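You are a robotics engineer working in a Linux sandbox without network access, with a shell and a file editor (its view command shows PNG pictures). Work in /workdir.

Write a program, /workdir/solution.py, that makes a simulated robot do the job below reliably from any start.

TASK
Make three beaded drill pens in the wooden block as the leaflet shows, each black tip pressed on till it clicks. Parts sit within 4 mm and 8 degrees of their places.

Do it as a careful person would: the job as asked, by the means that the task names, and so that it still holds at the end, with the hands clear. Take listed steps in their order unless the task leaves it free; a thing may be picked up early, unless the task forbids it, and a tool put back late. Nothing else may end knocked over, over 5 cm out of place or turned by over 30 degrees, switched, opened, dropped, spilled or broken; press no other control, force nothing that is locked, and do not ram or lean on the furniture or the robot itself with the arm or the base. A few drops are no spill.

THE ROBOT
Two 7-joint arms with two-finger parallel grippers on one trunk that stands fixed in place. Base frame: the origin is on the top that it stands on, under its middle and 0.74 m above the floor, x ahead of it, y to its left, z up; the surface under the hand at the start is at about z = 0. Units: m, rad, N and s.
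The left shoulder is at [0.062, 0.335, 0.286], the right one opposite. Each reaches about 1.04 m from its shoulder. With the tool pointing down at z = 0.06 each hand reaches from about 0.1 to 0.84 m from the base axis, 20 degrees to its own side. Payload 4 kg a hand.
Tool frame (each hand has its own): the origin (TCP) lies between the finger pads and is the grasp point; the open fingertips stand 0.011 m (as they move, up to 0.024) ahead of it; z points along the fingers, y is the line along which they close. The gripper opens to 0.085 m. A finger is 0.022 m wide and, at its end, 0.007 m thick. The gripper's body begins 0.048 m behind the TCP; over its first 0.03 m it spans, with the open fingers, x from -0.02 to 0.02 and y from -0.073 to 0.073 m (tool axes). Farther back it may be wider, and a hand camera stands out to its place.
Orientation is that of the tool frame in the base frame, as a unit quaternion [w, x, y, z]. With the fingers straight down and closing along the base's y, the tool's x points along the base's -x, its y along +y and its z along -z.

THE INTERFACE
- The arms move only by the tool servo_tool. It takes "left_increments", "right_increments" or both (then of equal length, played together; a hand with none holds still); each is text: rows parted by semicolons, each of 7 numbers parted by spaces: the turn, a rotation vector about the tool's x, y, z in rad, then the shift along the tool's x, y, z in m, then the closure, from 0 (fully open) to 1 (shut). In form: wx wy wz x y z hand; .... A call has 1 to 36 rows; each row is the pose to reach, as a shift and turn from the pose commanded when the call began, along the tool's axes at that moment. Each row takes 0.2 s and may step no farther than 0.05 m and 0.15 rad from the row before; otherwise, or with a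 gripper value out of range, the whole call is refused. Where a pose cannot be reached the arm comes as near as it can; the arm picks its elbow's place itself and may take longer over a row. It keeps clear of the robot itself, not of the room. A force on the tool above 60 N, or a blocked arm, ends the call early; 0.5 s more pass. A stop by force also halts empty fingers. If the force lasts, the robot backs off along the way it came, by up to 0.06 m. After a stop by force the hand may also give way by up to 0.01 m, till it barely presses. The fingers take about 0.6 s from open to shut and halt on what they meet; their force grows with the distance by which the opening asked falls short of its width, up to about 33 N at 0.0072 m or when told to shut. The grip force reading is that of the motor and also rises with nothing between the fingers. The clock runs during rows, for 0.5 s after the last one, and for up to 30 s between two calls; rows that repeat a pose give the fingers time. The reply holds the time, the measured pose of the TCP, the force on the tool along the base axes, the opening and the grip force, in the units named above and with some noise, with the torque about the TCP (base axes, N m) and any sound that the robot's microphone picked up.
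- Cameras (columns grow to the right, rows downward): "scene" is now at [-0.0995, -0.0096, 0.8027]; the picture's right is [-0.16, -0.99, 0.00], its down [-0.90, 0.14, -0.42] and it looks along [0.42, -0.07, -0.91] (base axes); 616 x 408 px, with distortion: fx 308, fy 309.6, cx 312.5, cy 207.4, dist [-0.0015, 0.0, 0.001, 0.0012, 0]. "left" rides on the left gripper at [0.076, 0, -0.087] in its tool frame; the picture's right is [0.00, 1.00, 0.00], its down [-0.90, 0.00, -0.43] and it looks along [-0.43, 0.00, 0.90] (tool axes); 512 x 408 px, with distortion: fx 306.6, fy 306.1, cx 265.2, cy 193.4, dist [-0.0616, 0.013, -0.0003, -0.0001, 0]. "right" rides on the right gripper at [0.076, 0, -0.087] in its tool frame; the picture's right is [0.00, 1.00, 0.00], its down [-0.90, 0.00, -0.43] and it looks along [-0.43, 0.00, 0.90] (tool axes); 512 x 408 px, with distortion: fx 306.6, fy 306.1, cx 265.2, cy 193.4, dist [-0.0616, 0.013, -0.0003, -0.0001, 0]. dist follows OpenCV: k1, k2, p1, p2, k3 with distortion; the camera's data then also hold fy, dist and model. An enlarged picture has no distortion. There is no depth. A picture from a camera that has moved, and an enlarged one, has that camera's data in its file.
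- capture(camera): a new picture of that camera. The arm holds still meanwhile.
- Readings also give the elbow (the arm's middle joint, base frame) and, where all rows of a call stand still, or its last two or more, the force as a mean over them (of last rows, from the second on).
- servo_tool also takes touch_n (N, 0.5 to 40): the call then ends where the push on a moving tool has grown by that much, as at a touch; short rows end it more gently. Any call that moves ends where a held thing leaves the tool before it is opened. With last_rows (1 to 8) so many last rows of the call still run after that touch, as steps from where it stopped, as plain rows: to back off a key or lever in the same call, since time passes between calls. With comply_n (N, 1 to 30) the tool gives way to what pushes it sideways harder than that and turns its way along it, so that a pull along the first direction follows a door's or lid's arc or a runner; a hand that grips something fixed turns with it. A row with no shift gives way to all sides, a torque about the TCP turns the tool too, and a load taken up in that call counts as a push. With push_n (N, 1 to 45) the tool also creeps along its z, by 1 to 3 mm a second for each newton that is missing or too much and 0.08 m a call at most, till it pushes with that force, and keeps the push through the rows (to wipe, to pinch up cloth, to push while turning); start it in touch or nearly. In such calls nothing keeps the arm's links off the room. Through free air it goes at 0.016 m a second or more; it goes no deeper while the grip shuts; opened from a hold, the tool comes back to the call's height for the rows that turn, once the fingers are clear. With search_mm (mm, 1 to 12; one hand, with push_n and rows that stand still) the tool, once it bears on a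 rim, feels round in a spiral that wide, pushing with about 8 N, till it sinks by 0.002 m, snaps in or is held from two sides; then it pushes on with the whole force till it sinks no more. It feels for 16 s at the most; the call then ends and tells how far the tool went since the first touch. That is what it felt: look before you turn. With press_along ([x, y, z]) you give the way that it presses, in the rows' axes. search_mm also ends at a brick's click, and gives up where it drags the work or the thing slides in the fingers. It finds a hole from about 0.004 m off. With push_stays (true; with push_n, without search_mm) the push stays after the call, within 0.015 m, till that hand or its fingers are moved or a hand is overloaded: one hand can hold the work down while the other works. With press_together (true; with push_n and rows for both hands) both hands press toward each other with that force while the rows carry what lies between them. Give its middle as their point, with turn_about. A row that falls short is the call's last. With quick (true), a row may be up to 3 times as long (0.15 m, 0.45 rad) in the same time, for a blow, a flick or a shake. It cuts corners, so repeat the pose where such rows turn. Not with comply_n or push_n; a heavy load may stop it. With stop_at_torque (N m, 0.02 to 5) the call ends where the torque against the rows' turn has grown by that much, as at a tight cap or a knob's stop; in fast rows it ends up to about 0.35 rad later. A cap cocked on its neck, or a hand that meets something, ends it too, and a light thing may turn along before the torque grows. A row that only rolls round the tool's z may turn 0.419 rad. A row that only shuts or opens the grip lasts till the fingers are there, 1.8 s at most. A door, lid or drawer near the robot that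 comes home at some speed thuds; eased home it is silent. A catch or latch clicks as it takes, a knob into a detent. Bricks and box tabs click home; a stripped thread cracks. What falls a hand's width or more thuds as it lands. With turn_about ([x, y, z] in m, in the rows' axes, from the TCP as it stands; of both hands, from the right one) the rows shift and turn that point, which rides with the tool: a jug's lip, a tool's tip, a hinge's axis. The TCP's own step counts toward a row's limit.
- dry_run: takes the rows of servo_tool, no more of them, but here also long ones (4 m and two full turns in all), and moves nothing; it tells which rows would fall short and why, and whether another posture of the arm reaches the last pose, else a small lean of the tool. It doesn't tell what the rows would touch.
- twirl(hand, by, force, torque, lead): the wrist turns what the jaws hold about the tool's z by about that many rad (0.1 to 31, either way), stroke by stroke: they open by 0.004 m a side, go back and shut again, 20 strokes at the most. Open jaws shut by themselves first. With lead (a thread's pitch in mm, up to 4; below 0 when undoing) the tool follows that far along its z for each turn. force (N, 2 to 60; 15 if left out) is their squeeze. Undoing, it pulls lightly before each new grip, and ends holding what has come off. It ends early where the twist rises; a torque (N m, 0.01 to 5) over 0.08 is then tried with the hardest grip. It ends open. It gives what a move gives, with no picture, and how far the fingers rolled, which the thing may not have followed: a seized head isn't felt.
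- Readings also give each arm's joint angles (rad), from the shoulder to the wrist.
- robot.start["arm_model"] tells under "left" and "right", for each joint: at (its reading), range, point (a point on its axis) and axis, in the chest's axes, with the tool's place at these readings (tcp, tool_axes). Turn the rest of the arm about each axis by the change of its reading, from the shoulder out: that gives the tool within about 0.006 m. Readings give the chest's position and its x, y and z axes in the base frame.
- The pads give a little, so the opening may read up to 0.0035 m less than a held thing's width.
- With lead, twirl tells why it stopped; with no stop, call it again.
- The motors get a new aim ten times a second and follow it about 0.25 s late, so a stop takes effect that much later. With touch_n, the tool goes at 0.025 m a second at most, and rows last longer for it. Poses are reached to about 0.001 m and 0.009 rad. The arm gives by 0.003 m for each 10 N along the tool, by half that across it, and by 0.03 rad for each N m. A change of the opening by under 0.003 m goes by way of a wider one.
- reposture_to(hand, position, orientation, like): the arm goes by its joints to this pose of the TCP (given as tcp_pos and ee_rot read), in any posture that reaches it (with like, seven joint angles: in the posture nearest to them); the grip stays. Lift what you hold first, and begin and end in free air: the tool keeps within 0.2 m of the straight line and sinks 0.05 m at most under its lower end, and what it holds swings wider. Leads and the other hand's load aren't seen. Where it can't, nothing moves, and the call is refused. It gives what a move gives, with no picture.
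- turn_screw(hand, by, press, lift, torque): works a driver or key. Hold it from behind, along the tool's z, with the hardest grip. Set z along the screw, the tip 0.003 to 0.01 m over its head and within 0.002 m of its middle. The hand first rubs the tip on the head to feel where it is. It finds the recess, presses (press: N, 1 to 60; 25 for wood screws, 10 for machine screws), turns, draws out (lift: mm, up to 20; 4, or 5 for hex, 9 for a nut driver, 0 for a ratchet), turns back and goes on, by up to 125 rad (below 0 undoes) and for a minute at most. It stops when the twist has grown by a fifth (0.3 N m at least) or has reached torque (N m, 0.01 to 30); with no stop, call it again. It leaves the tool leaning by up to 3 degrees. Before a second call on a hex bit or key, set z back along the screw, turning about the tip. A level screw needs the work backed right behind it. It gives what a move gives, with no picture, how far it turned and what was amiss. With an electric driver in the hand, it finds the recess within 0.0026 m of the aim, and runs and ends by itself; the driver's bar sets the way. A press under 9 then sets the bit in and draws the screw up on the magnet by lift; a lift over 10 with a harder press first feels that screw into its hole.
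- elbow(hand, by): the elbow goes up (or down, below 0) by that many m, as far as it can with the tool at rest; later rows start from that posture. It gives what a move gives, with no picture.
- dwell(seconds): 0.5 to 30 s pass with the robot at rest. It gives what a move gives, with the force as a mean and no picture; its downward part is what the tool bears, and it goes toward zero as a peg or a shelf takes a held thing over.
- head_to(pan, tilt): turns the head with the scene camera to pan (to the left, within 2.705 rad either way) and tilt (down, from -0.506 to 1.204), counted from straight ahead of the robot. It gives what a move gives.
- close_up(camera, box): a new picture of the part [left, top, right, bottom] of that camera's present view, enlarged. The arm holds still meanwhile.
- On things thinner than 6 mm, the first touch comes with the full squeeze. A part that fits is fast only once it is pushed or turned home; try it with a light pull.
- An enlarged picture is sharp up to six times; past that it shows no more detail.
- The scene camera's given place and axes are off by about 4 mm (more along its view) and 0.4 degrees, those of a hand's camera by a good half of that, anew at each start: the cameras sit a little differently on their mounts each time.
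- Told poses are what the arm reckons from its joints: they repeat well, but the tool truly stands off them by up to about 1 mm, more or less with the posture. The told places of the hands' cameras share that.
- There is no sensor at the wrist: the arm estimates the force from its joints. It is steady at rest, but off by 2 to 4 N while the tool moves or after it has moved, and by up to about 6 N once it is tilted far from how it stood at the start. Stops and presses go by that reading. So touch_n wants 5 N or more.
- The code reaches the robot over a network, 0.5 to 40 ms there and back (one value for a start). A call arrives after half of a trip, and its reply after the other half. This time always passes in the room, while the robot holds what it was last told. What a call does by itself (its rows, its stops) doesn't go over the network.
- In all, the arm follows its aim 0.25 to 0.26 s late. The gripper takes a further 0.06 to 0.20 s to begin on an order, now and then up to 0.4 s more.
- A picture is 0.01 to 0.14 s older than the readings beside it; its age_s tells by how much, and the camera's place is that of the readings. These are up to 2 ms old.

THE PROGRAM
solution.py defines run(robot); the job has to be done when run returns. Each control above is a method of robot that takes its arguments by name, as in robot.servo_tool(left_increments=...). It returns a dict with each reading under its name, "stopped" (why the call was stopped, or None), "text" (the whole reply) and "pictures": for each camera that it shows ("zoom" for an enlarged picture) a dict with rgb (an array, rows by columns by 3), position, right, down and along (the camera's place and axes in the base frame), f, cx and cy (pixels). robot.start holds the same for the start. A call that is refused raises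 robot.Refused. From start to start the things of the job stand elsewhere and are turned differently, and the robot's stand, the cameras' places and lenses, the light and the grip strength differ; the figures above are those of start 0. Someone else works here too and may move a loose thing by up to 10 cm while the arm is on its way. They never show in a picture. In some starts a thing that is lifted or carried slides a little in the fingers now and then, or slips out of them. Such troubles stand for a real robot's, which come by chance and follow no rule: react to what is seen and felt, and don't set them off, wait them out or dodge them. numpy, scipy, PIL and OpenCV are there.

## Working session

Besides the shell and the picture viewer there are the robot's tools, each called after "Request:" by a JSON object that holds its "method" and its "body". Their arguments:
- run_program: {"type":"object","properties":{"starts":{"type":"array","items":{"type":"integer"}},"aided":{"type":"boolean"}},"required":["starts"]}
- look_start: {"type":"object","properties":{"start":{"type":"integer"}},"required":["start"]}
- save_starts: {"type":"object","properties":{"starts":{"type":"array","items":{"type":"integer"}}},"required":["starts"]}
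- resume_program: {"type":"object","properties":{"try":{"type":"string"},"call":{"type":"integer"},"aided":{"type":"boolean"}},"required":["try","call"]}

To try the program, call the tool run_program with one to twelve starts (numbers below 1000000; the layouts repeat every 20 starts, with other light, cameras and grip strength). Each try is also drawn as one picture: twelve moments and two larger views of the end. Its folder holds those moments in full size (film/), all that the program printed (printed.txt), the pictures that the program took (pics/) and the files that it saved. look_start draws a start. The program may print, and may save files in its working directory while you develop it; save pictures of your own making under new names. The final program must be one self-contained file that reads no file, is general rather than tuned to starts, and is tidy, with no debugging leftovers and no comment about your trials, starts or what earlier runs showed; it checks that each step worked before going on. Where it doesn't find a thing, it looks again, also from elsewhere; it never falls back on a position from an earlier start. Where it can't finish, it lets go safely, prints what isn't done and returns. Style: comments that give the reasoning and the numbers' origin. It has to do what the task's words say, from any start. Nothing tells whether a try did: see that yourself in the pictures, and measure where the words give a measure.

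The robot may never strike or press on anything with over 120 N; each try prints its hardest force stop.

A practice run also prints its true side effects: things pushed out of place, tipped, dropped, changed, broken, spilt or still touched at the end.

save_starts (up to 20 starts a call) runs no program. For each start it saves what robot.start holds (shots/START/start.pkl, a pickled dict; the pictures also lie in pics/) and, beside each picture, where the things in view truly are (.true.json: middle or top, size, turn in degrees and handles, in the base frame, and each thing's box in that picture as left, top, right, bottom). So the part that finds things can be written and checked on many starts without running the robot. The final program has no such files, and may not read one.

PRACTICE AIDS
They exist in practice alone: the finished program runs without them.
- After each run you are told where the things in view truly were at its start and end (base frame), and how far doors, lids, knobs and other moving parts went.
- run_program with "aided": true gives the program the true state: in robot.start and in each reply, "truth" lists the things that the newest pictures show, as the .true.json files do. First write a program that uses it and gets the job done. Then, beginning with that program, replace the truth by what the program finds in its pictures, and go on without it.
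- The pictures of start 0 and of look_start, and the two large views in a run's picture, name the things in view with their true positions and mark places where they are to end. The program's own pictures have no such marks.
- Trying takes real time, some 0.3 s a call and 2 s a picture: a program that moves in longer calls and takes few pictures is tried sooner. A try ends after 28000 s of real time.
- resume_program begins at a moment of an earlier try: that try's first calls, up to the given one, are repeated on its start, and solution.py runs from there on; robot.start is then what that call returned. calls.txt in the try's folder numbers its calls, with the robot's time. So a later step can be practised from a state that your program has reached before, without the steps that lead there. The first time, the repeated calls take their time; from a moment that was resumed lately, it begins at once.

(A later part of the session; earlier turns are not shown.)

View /tmp/a.png

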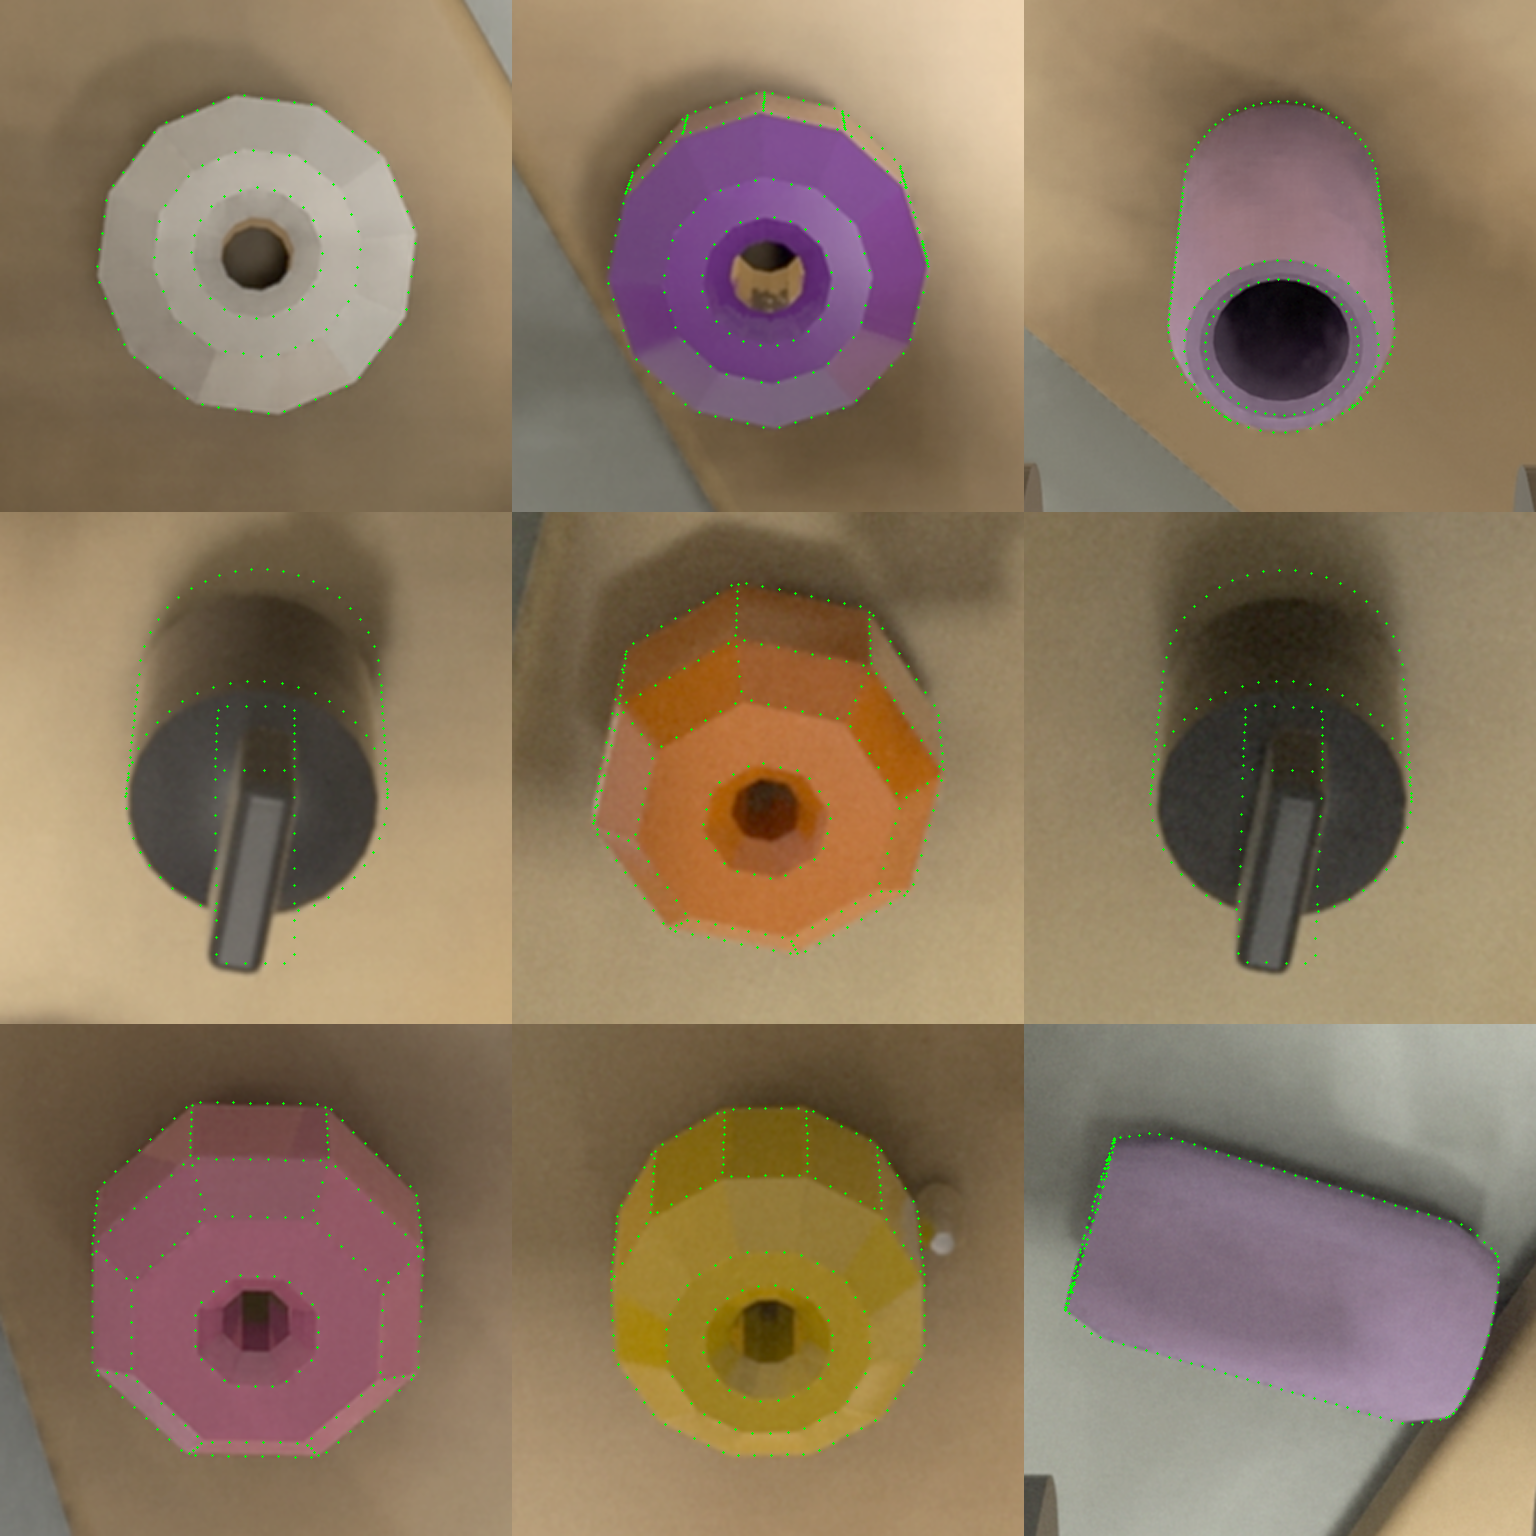

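```bash
cd /workdir && ls -la . dev
```

```text
.:
total 76
drwxr-xr-x  8 agent agent  4096 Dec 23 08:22 .
drwxr-xr-x 22 root  root   4096 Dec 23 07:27 ..
drwxr-xr-x  2 agent agent  4096 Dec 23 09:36 __pycache__
drwxr-xr-x  2 agent agent  4096 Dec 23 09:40 dev
drwxr-xr-x  2 agent agent  4096 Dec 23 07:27 pics
drwxr-xr-x 23 agent agent  4096 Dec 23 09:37 runs
drwxr-xr-x 22 agent agent  4096 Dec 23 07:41 shots
-rw-r--r--  1 agent agent 37448 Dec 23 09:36 solution.py
drwxr-xr-x  3 agent agent  4096 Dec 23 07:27 start0

dev:
total 132
drwxr-xr-x 2 agent agent  4096 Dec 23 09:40 .
drwxr-xr-x 8 agent agent  4096 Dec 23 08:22 ..
-rwxr-xr-x 1 agent agent    83 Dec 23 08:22 b.sh
-rw-r--r-- 1 agent agent  1163 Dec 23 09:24 ba.pkl
-rw-r--r-- 1 agent agent  3785 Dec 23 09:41 cal.pkl
-rw-r--r-- 1 agent agent   995 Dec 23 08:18 dl.py
-rw-r--r-- 1 agent agent  1512 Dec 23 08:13 e1.py
-rw-r--r-- 1 agent agent  1527 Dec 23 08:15 e2.py
-rw-r--r-- 1 agent agent  2604 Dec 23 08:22 e3.py
-rw-r--r-- 1 agent agent  4623 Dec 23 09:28 e4.py
-rw-r--r-- 1 agent agent  1791 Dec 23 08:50 e5.py
-rw-r--r-- 1 agent agent  3458 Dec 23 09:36 e6.py
-rw-r--r-- 1 agent agent  1321 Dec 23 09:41 lg.py
-rw-r--r-- 1 agent agent  1129 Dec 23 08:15 mont.py
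-rw-r--r-- 1 agent agent  1335 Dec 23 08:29 off.py
-rw-r--r-- 1 agent agent   211 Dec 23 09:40 p0_head.py
-rw-r--r-- 1 agent agent  2560 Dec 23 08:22 p1_geom.py
-rw-r--r-- 1 agent agent  8361 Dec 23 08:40 p2_arm.py
-rw-r--r-- 1 agent agent 11322 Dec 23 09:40 p3_view.py
-rw-r--r-- 1 agent agent  6387 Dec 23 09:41 p4_kit.py
-rw-r--r-- 1 agent agent  1867 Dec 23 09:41 p4b_fingers.py
-rw-r--r-- 1 agent agent  7709 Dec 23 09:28 p5_motion.py
-rw-r--r-- 1 agent agent  7062 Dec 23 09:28 p6_plan.py
-rw-r--r-- 1 agent agent  4758 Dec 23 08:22 xlib.py
```

```bash
cd /workdir && cat dev/p0_head.py dev/p1_geom.py dev/p2_arm.py
```

```text
"""Make three beaded drill pens in the wooden block."""

from dataclasses import dataclass, field

import cv2
import numpy as np
from scipy.spatial import ConvexHull
from scipy.spatial.transform import Rotation


# ------------------------------------------------------------------------------------------------
# Geometry. A pose is a 4 x 4 matrix; most helpers also take stacks of them.
# ------------------------------------------------------------------------------------------------

X, Y, Z = np.eye(3)


def unit(v):
    v = np.asarray(v, float)
    return v / np.maximum(np.linalg.norm(v, axis=-1, keepdims=True), 1e-12)


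def wrap(angle, period=2 * np.pi):
    return (angle + period / 2) % period - period / 2


def turn(axis, angle):
    """Rotation matrix about an axis; a stack of them for an array of angles."""
    angle = np.asarray(angle, float)
    vectors = (angle[..., None] * unit(axis)).reshape(-1, 3)
    return Rotation.from_rotvec(vectors).as_matrix().reshape(angle.shape + (3, 3))


def pose(position=(0, 0, 0), rotation=np.eye(3)):
    position, rotation = np.asarray(position, float), np.asarray(rotation, float)
    result = np.zeros(np.broadcast_shapes(position.shape[:-1], rotation.shape[:-2]) + (4, 4))
    result[..., :3, :3], result[..., :3, 3], result[..., 3, 3] = rotation, position, 1
    return result


def apply(frame, points):
    return np.asarray(points) @ np.swapaxes(frame[..., :3, :3], -1, -2) + frame[..., None, :3, 3]


def shifted(frame, by):
    return pose(frame[..., :3, 3] + by, frame[..., :3, :3])


def frame_along(axis, hint=X):
    """A rotation whose z is the given axis and whose x is as near to the hint as it can be."""
    z = unit(axis)
    y = np.cross(z, hint)
    y = unit(y if np.linalg.norm(y) > 1e-3 else np.cross(z, [0.3, 0.8, 0.5]))
    return np.column_stack([np.cross(y, z), y, z])


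def tool_rotation(bearing, tilt=0.0):
    """Fingers down, the camera on the side of this compass bearing; a tilt lifts the camera."""
    return turn(Z, bearing) @ np.diag([1.0, -1.0, -1.0]) @ turn(Y, tilt)


def gap(a, b):
    """Distance and angle between two poses."""
    cosine = (np.einsum("...ij,...ij", a[..., :3, :3], b[..., :3, :3]) - 1) / 2
    return np.linalg.norm(a[..., :3, 3] - b[..., :3, 3], axis=-1), np.arccos(np.clip(cosine, -1, 1))


def straight(a, b, step, angle_step=0.1):
    """Evenly spaced poses after a, up to and including b."""
    distance, angle = gap(a, b)
    count = int(max(distance / step, angle / angle_step)) + 1
    share = np.arange(1, count + 1)[:, None] / count
    change = Rotation.from_matrix(b[:3, :3] @ a[:3, :3].T).as_rotvec()
    return pose(a[:3, 3] + share * (b[:3, 3] - a[:3, 3]),
                Rotation.from_rotvec(share * change).as_matrix() @ a[:3, :3])


# ------------------------------------------------------------------------------------------------
# The robot's body. The lengths and signs are those of robot.start["arm_model"] with all joints at
# zero; its sideways offsets of under 7 mm are left out, since this model only judges reach and
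# clearance. The hand's outline was measured in pictures that the other hand took of it.
# ------------------------------------------------------------------------------------------------

HANDS = ("left", "right")
SHOULDER = {"left": np.array([0.06, 0.33, 0.2857]), "right": np.array([0.06, -0.33, 0.2857])}
JOINT_SIGN = {"left": np.array([-1, 1, 1, 1, 1, 1, 1]), "right": np.array([1, 1, -1, 1, -1, 1, -1])}
UPPER_ARM, FOREARM, WRIST_TO_TCP = 0.4208, 0.3143, 0.3095
JOINT_LIMIT = np.array([3.054, 2.199, 3.054, 2.530, 3.054, 2.042, 3.054])
JOINT_SPARE = np.array([0.35, 0.15, 0.35, 0.06, 0.35, 0.12, 0.40])
HALF_TURN = np.diag([-1.0, -1.0, 1.0])
FULL_OPENING = 0.085
CAMERA_AT, CAMERA_LOOKS = np.array([0.076, 0, -0.087]), unit([-0.43, 0, 0.903])


def other(hand):
    return HANDS[1 - HANDS.index(hand)]


def forward(hand, joints):
    """Elbow, wrist and tool pose for joint readings."""
    a = np.moveaxis(np.asarray(joints) * JOINT_SIGN[hand], -1, 0)
    upper = turn(Z, a[0]) @ turn(Y, a[1])
    fore = upper @ turn(Z, a[2]) @ turn(Y, a[3])
    tool = fore @ turn(Z, a[4]) @ turn(Y, a[5]) @ turn(Z, a[6]) @ HALF_TURN
    elbow = SHOULDER[hand] + UPPER_ARM * upper[..., 2]
    wrist = elbow + FOREARM * fore[..., 2]
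    return elbow, wrist, pose(wrist + WRIST_TO_TCP * tool[..., 2], tool)


def inverse(hand, tool):
    """Joint readings with the elbow straight above the line from shoulder to wrist, and how far
    (rad) they stay inside their working range; that is negative for a pose out of reach."""
    reach = tool[..., :3, 3] - WRIST_TO_TCP * tool[..., :3, 2] - SHOULDER[hand]
    span = np.linalg.norm(reach, axis=-1)
    bend = np.arccos(np.clip((span**2 - UPPER_ARM**2 - FOREARM**2) / (2 * UPPER_ARM * FOREARM), -1, 1))
    swing = np.arctan2(reach[..., 1], reach[..., 0])
    lean = np.arccos(reach[..., 2] / span) - np.arctan2(FOREARM * np.sin(bend),
                                                        UPPER_ARM + FOREARM * np.cos(bend))
    rest = np.swapaxes(turn(Z, swing) @ turn(Y, lean + bend), -1, -2) @ tool[..., :3, :3] @ HALF_TURN
    joints = np.stack([swing, lean, 0 * swing, bend, np.arctan2(rest[..., 1, 2], rest[..., 0, 2]),
                       np.arccos(np.clip(rest[..., 2, 2], -1, 1)),
                       np.arctan2(rest[..., 2, 1], -rest[..., 2, 0])], -1) * JOINT_SIGN[hand]
    spare = np.min(JOINT_LIMIT - JOINT_SPARE - np.abs(joints), axis=-1)
    # A stretched elbow or a straight wrist is a singular posture, where joints would have to race.
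    return joints, np.minimum(spare, np.minimum(joints[..., 3] - 0.35, joints[..., 5] - 0.35))


def fingertips(opening):
    """How far the fingertips stand ahead of the TCP: they swing on links 57 mm long."""
    return -0.0328 + np.sqrt(0.0572**2 - (np.asarray(opening) / 2 - 0.0056) ** 2)


def hand_spheres(opening):
    """The hand as rows of x, y, z, radius and the berth that each piece is to be given."""
    tip, face = fingertips(opening), opening / 2
    knuckle = np.array([face + 0.020, tip - 0.049])
    spheres = []
    for side in (1, -1):
        for back in (0.0035, 0.008):
            spheres += [(x, side * (face + 0.0035), tip - back, 0.0037, 0.001)
                        for x in (-0.0078, -0.0026, 0.0026, 0.0078)]
        for back in (0.013, 0.021, 0.029, 0.037):
            spheres += [(x, side * (face + 0.0066), tip - back, 0.007, 0.002) for x in (-0.005, 0.005)]
        for share in (0, 0.33, 0.67, 1):
            y, z = knuckle + share * (np.array([0.057, -0.075]) - knuckle)
            spheres += [(x, side * y, z, 0.014, 0.004) for x in (-0.007, 0.007)]
        for y, z in ((face + 0.010, tip - 0.048), (face / 2 + 0.015, -0.045), (0.022, -0.060), (0.006, -0.058)):
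            spheres += [(x, side * y, z, 0.010, 0.002) for x in (-0.010, 0.010)]
        spheres += [(0, side * 0.022, -0.080, 0.025, 0.004), (0.068, side * 0.030, -0.158, 0.025, 0.006)]
    spheres += [(0, 0, z, 0.041, 0.006) for z in (-0.100, -0.130, -0.160, -0.200, -0.240, -0.275)]
    spheres += [(0.085, 0, -0.099, 0.023, 0.006), (0.055, 0, -0.120, 0.014, 0.006),
                (0.066, 0, -0.158, 0.025, 0.006), (-0.036, 0, -0.101, 0.026, 0.004)]
    return np.array(spheres)


def arm_spheres(hand, elbow, wrist):
    """Upper arm and forearm in the same form, in the base frame."""
    share = np.linspace(0, 1, 6)[:, None]
    elbow, wrist = elbow[..., None, :], wrist[..., None, :]
    centres = np.concatenate([SHOULDER[hand] + share[2:] * (elbow - SHOULDER[hand]),
                              elbow + share[1:] * (wrist - elbow)], axis=-2)
    return np.concatenate([centres, np.broadcast_to([0.055, 0.010], centres.shape[:-1] + (2,))], -1)


def placed(spheres, frames):
    centres = apply(frames, spheres[:, :3])
    return np.concatenate([centres, np.broadcast_to(spheres[:, 3:], centres.shape[:-1] + (2,))], -1)


@dataclass
class Solid:
    """An obstacle: a box with these half sizes, or the upright cylinder that fits in it."""
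    frame: np.ndarray
    half: np.ndarray
    is_round: bool = False

    def distance(self, points):
        local = np.abs((points - self.frame[:3, 3]) @ self.frame[:3, :3])
        if self.is_round:
            outside = np.stack([np.hypot(local[..., 0], local[..., 1]), local[..., 2]], -1) - self.half[1:]
        else:
            outside = local - self.half
        return np.linalg.norm(np.maximum(outside, 0), axis=-1)


def box(frame, low, high):
    low, high = np.asarray(low, float), np.asarray(high, float)
    return Solid(frame @ pose((low + high) / 2), (high - low) / 2)


def cylinder(start, end, radius):
    start, end = np.asarray(start, float), np.asarray(end, float)
    half = np.array([radius, radius, np.linalg.norm(end - start) / 2])
    return Solid(pose((start + end) / 2, frame_along(end - start)), half, True)


def arm_solids(hand, joints):
    """A resting arm as an obstacle; its shoulder is wider than the column that carries it."""
    elbow, wrist, tool = forward(hand, joints)
    upper, fore = unit(elbow - SHOULDER[hand]), unit(wrist - elbow)
    return [cylinder(SHOULDER[hand] - 0.05 * upper, elbow + 0.05 * upper, 0.062),
            cylinder(elbow - 0.05 * fore, wrist + 0.05 * fore, 0.058),
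            box(tool, [-0.06, -0.08, -0.36], [0.11, 0.08, 0.025])]


# The columns under the shoulders, and the head's pole with its foot and bracket.
TRUNK = [cylinder(top * [1, 1, 0], top + 0.045 * Z, 0.048) for top in SHOULDER.values()] + [
    cylinder([0, 0, 0], [0, 0, 0.045], 0.051),
    box(np.eye(4), [-0.10, -0.03, 0.04], [0.074, 0.03, 0.11]),
    cylinder([0, 0, 0.1], [-0.12, 0, 0.75], 0.03),
    box(np.eye(4), [-0.20, -0.08, 0.72], [-0.04, 0.08, 0.9])]


def clearance(spheres, solids, enough=0.03):
    """For each set of spheres, the least room that is left beyond their berths."""
    centres, reach = spheres[..., :3], spheres[..., 3] + spheres[..., 4]
    room = np.full(spheres.shape[:-2], enough)
    if room.size:
        low, high = centres.reshape(-1, 3).min(0), centres.reshape(-1, 3).max(0)
        within = np.linalg.norm(high - low) / 2 + reach.max() + enough
        for solid in solids:
            if solid.distance((low + high) / 2) < within:
                room = np.minimum(room, np.min(solid.distance(centres) - reach, axis=-1))
    return room


def follow(hand, joints, path):
    """The joint readings along a path of tool poses. The arm picks its elbow's place by turning its
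    joints as little as it can, so the pseudo-inverse foretells it."""
    nudges, course = np.vstack([np.zeros(7), 1e-5 * np.eye(7)]), []
    for target in path:
        for _ in range(2):
            poses = np.concatenate([forward(hand, joints + nudges)[2], target[None]])
            turns = Rotation.from_matrix(poses[1:, :3, :3] @ poses[0, :3, :3].T).as_rotvec()
            steps = np.hstack([poses[1:, :3, 3] - poses[0, :3, 3], turns])
            jacobian = steps[:7].T / 1e-5
            joints = joints + jacobian.T @ np.linalg.solve(jacobian @ jacobian.T + 1e-5 * np.eye(6), steps[7])
        course.append(joints)
    return np.array(course)
```

```bash
cd /workdir && cat dev/p3_view.py dev/p4_kit.py dev/p4b_fingers.py
```

```text
# ------------------------------------------------------------------------------------------------
# Pictures, and fitting a thing's known edges to them
# ------------------------------------------------------------------------------------------------

DIRECTIONS = 8      # edges are sorted by their direction into so many maps


class View:
    """A picture with its camera. The correction moves the told camera pose to the true one."""

    def __init__(self, picture, correction=np.eye(4)):
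        self.rgb = picture["rgb"]
        axes = np.column_stack([picture["right"], picture["down"], picture["along"]])
        self.told = pose(picture["position"], Rotation.from_matrix(axes).as_matrix())
        self.frame = self.told @ correction
        self.focal = np.array([picture["f"], picture.get("fy", picture["f"])])
        self.centre = np.array([picture["cx"], picture["cy"]])
        self.distortion = np.array(picture.get("dist", np.zeros(5)), float)
        self.size = np.array(self.rgb.shape[1::-1])
        # In logarithms, light and colour cast become offsets; the 12 keeps the grain in the dark down.
        self.tones = np.log(self.rgb.astype(np.float32) + 12)
        self.thin_edges, self.edge_maps = None, {}

    @property
    def position(self):
        return self.frame[:3, 3]

    def depth(self, points):
        return (np.asarray(points) - self.position) @ self.frame[:3, 2]

    def scale(self, point):
        """Pixels per metre at this point."""
        return self.focal[0] / max(self.depth(point), 1e-3)

    def project(self, points):
        local = (np.asarray(points) - self.position) @ self.frame[:3, :3]
        flat = local[..., :2] / np.maximum(local[..., 2:], 1e-3)
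        if self.distortion.any():
            k1, k2, p1, p2, k3 = self.distortion
            x, y = flat[..., 0], flat[..., 1]
            r2 = np.minimum(x * x + y * y, 3.0)
            radial = 1 + r2 * (k1 + r2 * (k2 + r2 * k3))
            flat = np.stack([x * radial + 2 * p1 * x * y + p2 * (r2 + 2 * x * x),
                             y * radial + p1 * (r2 + 2 * y * y) + 2 * p2 * x * y], -1)
        return flat * self.focal + self.centre

    def ray(self, pixel):
        flat = (np.asarray(pixel, float) - self.centre) / self.focal
        if self.distortion.any():
            flat = cv2.undistortPoints(flat.reshape(-1, 1, 2), np.eye(3), self.distortion).reshape(flat.shape)
        return unit(np.concatenate([flat, np.ones_like(flat[..., :1])], -1) @ self.frame[:3, :3].T)

    def level_with(self, point, height):
        """Where the line of sight through the point passes this height."""
        sight = point - self.position
        return self.position + sight * (height - self.position[2]) / sight[2]

    def inside(self, pixels, border=0):
        return np.all((pixels >= border) & (pixels <= self.size - 1 - border), axis=-1)

    def tones_at(self, points):
        """The tones at a two-dimensional array of points."""
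        pixels = self.project(points).astype(np.float32)
        return cv2.remap(self.tones, pixels, None, cv2.INTER_LINEAR, borderMode=cv2.BORDER_REPLICATE)

    def find_edges(self):
        """Edges one pixel wide, with their direction and a strength from 0 to 1. A change of hue counts
        for more than one of brightness, which every shadow has."""
        smooth = cv2.GaussianBlur(self.tones, (0, 0), 1.1)
        grey = smooth.mean(-1, keepdims=True)
        channels = np.concatenate([grey, 1.6 * (smooth - grey)], -1)
        dx, dy = (cv2.Sobel(channels, -1, *order, scale=1 / 8) for order in ((1, 0), (0, 1)))
        xx, yy, xy = (dx * dx).sum(-1), (dy * dy).sum(-1), (dx * dy).sum(-1)
        angle = np.arctan2(2 * xy, xx - yy) / 2
        steep = np.sqrt((xx + yy + np.hypot(xx - yy, 2 * xy)) / 2)
        grid = np.stack(np.meshgrid(*map(np.arange, self.size)), -1).astype(np.float32)
        step = np.stack([np.cos(angle), np.sin(angle)], -1)
        ridge = np.all([steep >= cv2.remap(steep, grid + side * step, None, cv2.INTER_LINEAR)
                        for side in (1, -1)], axis=0)
        above_grain = np.maximum(steep - 2 * np.median(steep), 0) * ridge
        rows, columns = np.nonzero(above_grain)
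        strength = above_grain[rows, columns]
        return rows, columns, angle[rows, columns], strength / (strength + 0.015)

    def edges(self, blur):
        """How near each pixel is to an edge of each direction, to within about blur pixels; with the
        factor by which these maps are smaller than the picture."""
        level = max(int(round(np.log2(blur))), 0)
        if level not in self.edge_maps:
            self.thin_edges = self.thin_edges or self.find_edges()
            rows, columns, angle, strength = self.thin_edges
            shrink = 2 ** max(level - 1, 0)
            sigma = 2**level / shrink
            maps = np.zeros((DIRECTIONS, *(self.size[::-1] // shrink + 2)), np.float32)
            cells = tuple(np.rint(index / shrink).astype(int) for index in (rows, columns))
            for k, layer in enumerate(maps):
                np.add.at(layer, cells, strength * np.cos(angle - k * np.pi / DIRECTIONS) ** 8)
                layer[:] = cv2.GaussianBlur(layer, (0, 0), sigma) * np.sqrt(2 * np.pi) * sigma / shrink
            self.edge_maps[level] = np.minimum(maps, 0.9), shrink
        return self.edge_maps[level]


class Model:
    """Convex bodies, and flat marks given as (outline, normal), as points along all their edges."""

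    def __init__(self, bodies=(), marks=(), spacing=0.001):
        self.planes, edges = [], []
        for corners in bodies:
            hull = ConvexHull(corners)
            self.planes.append(np.unique(hull.equations.round(7), axis=0))
            for face, corner in zip(*np.nonzero(hull.neighbors > np.arange(len(hull.neighbors))[:, None])):
                normals = hull.equations[[face, hull.neighbors[face, corner]], :3]
                if normals[0] @ normals[1] < 0.9999:
                    edges.append((*corners[np.delete(hull.simplices[face], corner)], *normals))
        for outline, normal in marks:
            edges += [(a, b, normal, normal) for a, b in zip(outline, outline[1:])]
        start, end, first, second = np.swapaxes(np.array(edges), 0, 1)
        counts = np.ceil(np.linalg.norm(end - start, axis=-1) / spacing).astype(int)
        edge = np.repeat(np.arange(len(edges)), counts)
        self.steps = ((end - start) / counts[:, None])[edge]
        self.points = start[edge] + self.steps * np.concatenate([np.arange(n) + 0.5 for n in counts])[:, None]
        self.normals = np.array([first[edge], second[edge]])
        # Inside the outline, an edge shows only if it is a mark or a crease of over 25 degrees.
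        bend = (first * second).sum(-1)[edge]
        self.inner_weight = np.where(bend > 0.9999, 1.0, np.where(bend < 0.9, 0.4, 0))

    def hides(self, frame, eye, points):
        """Which of the points lie behind these bodies. They count as a little smaller than they are,
        so as not to hide their own surface."""
        local = apply(np.linalg.inv(frame), np.vstack([eye, points]))
        hidden = np.zeros(len(points), bool)
        for planes in self.planes:
            slope = (local[1:] - local[0]) @ planes[:, :3].T
            meets = -(planes[:, :3] @ local[0] + planes[:, 3] + 0.0002) / np.where(slope == 0, 1e-12, slope)
            enters = np.where(slope < 0, meets, 0).max(-1)
            hidden |= enters < np.where(slope >= 0, meets, 1).min(-1).clip(max=1)
        return hidden

    def seen(self, frame, view, cover):
        """The edge points in view: their places, their directions in the picture and their weights."""
        facing = ((apply(np.linalg.inv(frame), [view.position]) - self.points) * self.normals).sum(-1) > 0
        weights = np.where(facing[0] != facing[1], 1.0, facing[0] * self.inner_weight)
        keep = np.flatnonzero(weights)
        points, steps = apply(frame, self.points[keep]), self.steps[keep] @ frame[:3, :3].T
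        pixels = view.project(points)
        along = view.project(points + steps) - pixels
        shown = view.inside(pixels, 2)
        for model, place in [(self, frame), *cover]:
            shown[shown] = ~model.hides(place, view.position, points[shown])
        across = np.arctan2(along[:, 1], along[:, 0]) + np.pi / 2
        directions = np.rint(across / np.pi * DIRECTIONS).astype(int) % DIRECTIONS
        return points[shown], directions[shown], (weights[keep] * np.linalg.norm(along, axis=-1))[shown]


class Fit:
    """The search for a model's pose near a guess. It may shift along and turn about the given axes by
    about the six spreads. Each stage draws poses at random, keeps the tenth that lies best on the
    picture's edges, and draws again round those; later stages use sharper edges."""

    def __init__(self, model, guess, spread, axes=np.eye(3)):
        self.model, self.guess, self.spread, self.axes = model, guess, np.asarray(spread, float), axes
        self.mean, self.scatter, self.score = np.zeros(6), np.eye(6), 0.0
        self.random = np.random.default_rng(0)

    def pose_at(self, offset):
        shift, twist = (offset * self.spread).reshape(2, 3) @ self.axes.T
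        return pose(self.guess[:3, 3] + shift, Rotation.from_rotvec(twist).as_matrix() @ self.guess[:3, :3])

    @property
    def frame(self):
        return self.pose_at(self.mean)

    def scorer(self, view, cover, blur, most_points):
        """A function that scores many offsets at once, taking the edges to move in step with them."""
        frame = self.frame
        points, directions, weights = self.model.seen(frame, view, cover)
        if len(points) < 8:
            return lambda offsets: np.zeros(len(offsets))
        pick = slice(None, None, len(points) // most_points + 1)
        points, directions, weights = points[pick], directions[pick], weights[pick] / weights[pick].sum()
        maps, shrink = view.edges(blur * view.scale(points.mean(0)))
        nudged = np.array([self.pose_at(self.mean + nudge) for nudge in 0.01 * np.eye(6)]) @ np.linalg.inv(frame)
        pixels, mean = view.project(points) / shrink, self.mean
        slopes = ((view.project(apply(nudged, points)) / shrink - pixels) / 0.01).reshape(6, -1)

        def score(offsets):
            moved = pixels + ((offsets - mean) @ slopes).reshape(len(offsets), -1, 2)
            cells = np.rint(moved).astype(int).clip(0, np.array(maps.shape[:0:-1]) - 1)
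            return maps[directions, cells[..., 1], cells[..., 0]] @ weights
        return score

    def refine(self, views, blurs, cover=(), draws=400):
        for blur in blurs:
            scorers = [self.scorer(view, cover, blur, draws // 2) for view in views]
            for _ in range(3):
                offsets = self.mean + self.random.standard_normal((draws, 6)) @ np.linalg.cholesky(self.scatter).T
                scores = np.mean([score(offsets) for score in scorers], axis=0) - 0.004 * (offsets**2).sum(-1)
                best = offsets[np.argsort(scores)[-draws // 10:]] - self.mean
                self.mean = self.mean + best.mean(0)
                self.scatter = 0.15 * self.scatter + 0.85 * best.T @ best / len(best)
        self.score = np.mean([self.scorer(view, cover, blurs[-1], 1000)(self.mean[None])[0] for view in views])
        return self


# ------------------------------------------------------------------------------------------------
# The kit. All sizes were measured in enlarged pictures. A part's frame sits in its middle, with z
# along its axis, pointing up when the part is in its place.
# ------------------------------------------------------------------------------------------------

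def lathe(profile, facets):
    """The corners of a turned body, from (height, radius) pairs in mm."""
    around = np.arange(facets) * 2 * np.pi / facets
    return np.array([(r * np.cos(a), r * np.sin(a), z) for z, r in profile for a in around]) / 1000


def ring(height, radius, facets=24):
    """The rim of a bore in an end face, as a mark."""
    return lathe([(height, radius)], facets)[np.arange(facets + 1) % facets], np.sign(height) * Z


@dataclass(eq=False)
class Shape:
    kind: str
    pieces: list        # convex bodies, as their corners
    marks: list
    width: float        # across the stretch that the fingers hold
    stretch: tuple      # where that stretch begins and ends, along the axis
    period: float       # the turn about the axis after which it looks the same; 0 if it is round
    reversible: bool    # whether both ends are alike

    def __post_init__(self):
        self.corners = np.vstack(self.pieces)
        self.length = np.ptp(self.corners[:, 2])
        self.radius = np.hypot(self.corners[:, 0], self.corners[:, 1]).max()
        self.model = Model(self.pieces, self.marks)

    def solids(self, frame):
        return [cylinder(*apply(frame, np.outer([piece[:, 2].min(), piece[:, 2].max()], Z)),
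                         np.hypot(piece[:, 0], piece[:, 1]).max()) for piece in self.pieces]

    def spheres(self, frame):
        heights = np.linspace(-0.5, 0.5, 7) * max(self.length - 2 * self.radius, 0)
        return placed(np.array([(0, 0, z, self.radius, 0.003) for z in heights]), frame)


BARREL = Shape("barrel", [lathe([(-60.5, 1.15), (-53.5, 1.15)], 16),                    # brass nib
                          lathe([(-53.5, 2), (-45.5, 5), (10.5, 5)], 24),               # body
                          lathe([(-28.5, 7.5), (-25.5, 7.5)], 24),                      # collar
                          lathe([(10.5, 1.5), (58.5, 1.5), (60.5, 0.7)], 16)],          # rod
               [], 0.010, (-0.0255, 0.0105), 0, False)
GRIP = Shape("grip", [lathe([(-17, 7.6), (-14, 9), (14, 9), (17, 7.6)], 24)],
             [ring(end, 6) for end in (-17, 17)], 0.018, (-0.014, 0.014), 0, True)
TALL_BEAD = Shape("bead", [lathe([(-7.5, 5.5), (-4.5, 8.6), (4.5, 8.6), (7.5, 5.5)], 12)],
                  [ring(end, 3.5, 12) for end in (-7.5, 7.5)], 0.0163, (-0.0045, 0.0045), np.pi / 6, True)
WIDE_BEAD = Shape("bead", [lathe([(-6.5, 7.15), (-4, 9.5), (4, 9.5), (6.5, 7.15)], 8)],
                  [ring(end, 3.5, 8) for end in (-6.5, 6.5)], 0.0176, (-0.004, 0.004), np.pi / 4, True)
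BLADE = np.array([(x, y, z) for x in (-2, 2) for y in (-5.5, 5.5) for z in (4, 12)]) / 1000
TIP = Shape("tip", [lathe([(-12, 7), (4, 7)], 24), BLADE], [ring(-12, 3.5)], 0.014, (-0.012, 0.004), np.pi, False)
COLLAR_AT = -0.0285

# The leaflet's steps 2 to 7, each for the left, the middle and the right pen.
STEPS = [("silver",) * 3, ("lilac",) * 3, ("red", "green", "purple"), ("orange", "teal", "pink"),
         ("yellow", "blue", "white"), ("black",) * 3]
SHAPE_OF = {colour: shape for step, shape in
            zip(STEPS, (BARREL, GRIP, TALL_BEAD, WIDE_BEAD, TALL_BEAD, TIP)) for colour in step}


@dataclass(eq=False)
class Part:
    colour: str
    frame: np.ndarray

    @property
    def shape(self):
        return SHAPE_OF[self.colour]

    @property
    def position(self):
        return self.frame[:3, 3]

    @property
    def axis(self):
        return self.frame[:3, 2]

    @property
    def name(self):
        return f"{self.colour} {self.shape.kind}"


# The bench's frame lies on the table under the block's middle hole, with y along the row of holes.
BOARD_TOP, BLOCK_TOP, HOLE_PITCH = 0.009, 0.049, 0.065
BOARD = ([-0.100, -0.395, 0], [0.160, 0.400, BOARD_TOP])
BLOCK = ([-0.052, -0.105, 0], [0.028, 0.105, BLOCK_TOP])
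TRAY = ([-0.135, 0.436, 0], [0.43, 0.70, 0.062])
WALL_Y, BACK_WALL_X, TABLE_FRONT_X = -0.570, 0.44, -0.375
RACK_SLOTS = (0.160, 0.220, 0.280)


@dataclass
class Bench:
    """Everything that stands on the table."""
    frame: np.ndarray
    leaflet: np.ndarray                                     # middle of its foot, z up its face
    loose: list = field(default_factory=list)
    pens: list = field(default_factory=lambda: [[], [], []])

    def point(self, *local):
        return apply(self.frame, [local])[0]

    def local(self, points):
        return (np.asarray(points) - self.frame[:3, 3]) @ self.frame[:3, :3]

    def hole(self, pen):
        return self.point(0, (1 - pen) * HOLE_PITCH, BLOCK_TOP)

    def floor(self, point):
        """The height of what a loose part stands on there."""
        at = self.local(point)[:2]
        for low, high in (BLOCK, BOARD):
            if np.all(at > low[:2]) and np.all(at < high[:2]):
                return high[2]
        return 0.0

    def fixtures(self):
        solids = [box(self.frame, *corners) for corners in (
            BOARD, BLOCK, TRAY, ([-1, -1, -0.2], [1, 1.5, 0]), ([-1, -1, 0], [1, WALL_Y, 2]),
            ([BACK_WALL_X, -1, 0], [1, 1.5, 2]), ([-0.11, 0.47, 0], [0.43, 1.2, 0.11]))]
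        solids.append(box(self.leaflet, [0, -0.215, 0], [0.05, 0.215, 0.30]))
        for x in (-0.035, 0.008):       # the rack's rails, with two cheeks at each slot
            solids.append(box(self.frame, [x - 0.004, 0.140, 0], [x + 0.004, 0.300, 0.029]))
            solids += [box(self.frame, [x - 0.004, y - 0.0093, 0], [x + 0.004, y + 0.0093, 0.0345])
                       for y in RACK_SLOTS]
        for x in (-0.052, 0.008, 0.068):
            solids.append(cylinder(self.point(x, 0.360, 0), self.point(x, 0.360, 0.026), 0.004))
        for x in (-0.060, -0.002, 0.056):
            solids += [cylinder(self.point(x, y, 0), self.point(x, y, 0.015), 0.002)
                       for y in (-0.160, -0.220, -0.280, -0.340)]
        return solids

    def solids(self, without=None):
        parts = [part for part in self.loose + sum(self.pens, []) if part is not without]
        return self.fixtures() + [solid for part in parts for solid in part.shape.solids(part.frame)]


def slab(outline, low, high):
    """A flat body between two values of y, from its outline in x and z."""
    return np.array([(x, y, z) for x, z in outline for y in (low, high)])


def finger_model(opening, pads_only=False):
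    """The fingers in the tool's frame. A pad is 22 by 37 mm with rounded corners; a pale stripe runs
    along its side, from 1.6 to 6.6 mm behind its face."""
    face, tip = opening / 2, fingertips(opening)
    rear, quarter = tip - 0.0372, np.linspace(0, np.pi / 2, 5)
    corner = np.column_stack([0.0066 + 0.0044 * np.cos(quarter), tip - 0.0044 * (1 - np.sin(quarter))])
    outline = np.vstack([corner, corner * [-1, 1], [(0.011, rear), (-0.011, rear)]])
    bodies = [slab(outline, face, face + 0.0066),
              slab([(x, z) for x in (-0.007, 0.007) for z in (tip - 0.006, rear)], face + 0.0066, face + 0.013),
              slab([(x, z) for x in (-0.014, 0.014) for z in (rear - 0.003, -0.05)], face + 0.003, face + 0.03)]
    stripe = np.array([(0.011, face + 0.0016, z) for z in (tip - 0.0044, rear)])
    mirrors = ([1, 1, 1], [1, -1, 1])
    return Model([body * mirror for body in bodies[:1 if pads_only else 3] for mirror in mirrors],
                 [(stripe * mirror, X) for mirror in mirrors])


def camera_correction(views, tool):
    """Where a hand's camera truly sits, told by where it sees the open pads. This also leaves out the
    arm's own error, which the told camera pose shares with the told tool pose."""
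    pads = finger_model(FULL_OPENING, pads_only=True)
    pads.points = pads.points - CAMERA_AT
    told = tool @ pose(CAMERA_AT)
    fit = Fit(pads, told, [0.0025] * 3 + [0.003] * 3, tool[:3, :3]).refine(
        views, (0.003, 0.0015, 0.0008, 0.0004, 0.0002, 0.0001), draws=1000)
    camera = views[0].told
    return np.linalg.inv(camera) @ told @ np.linalg.inv(fit.frame) @ camera, fit.score
```

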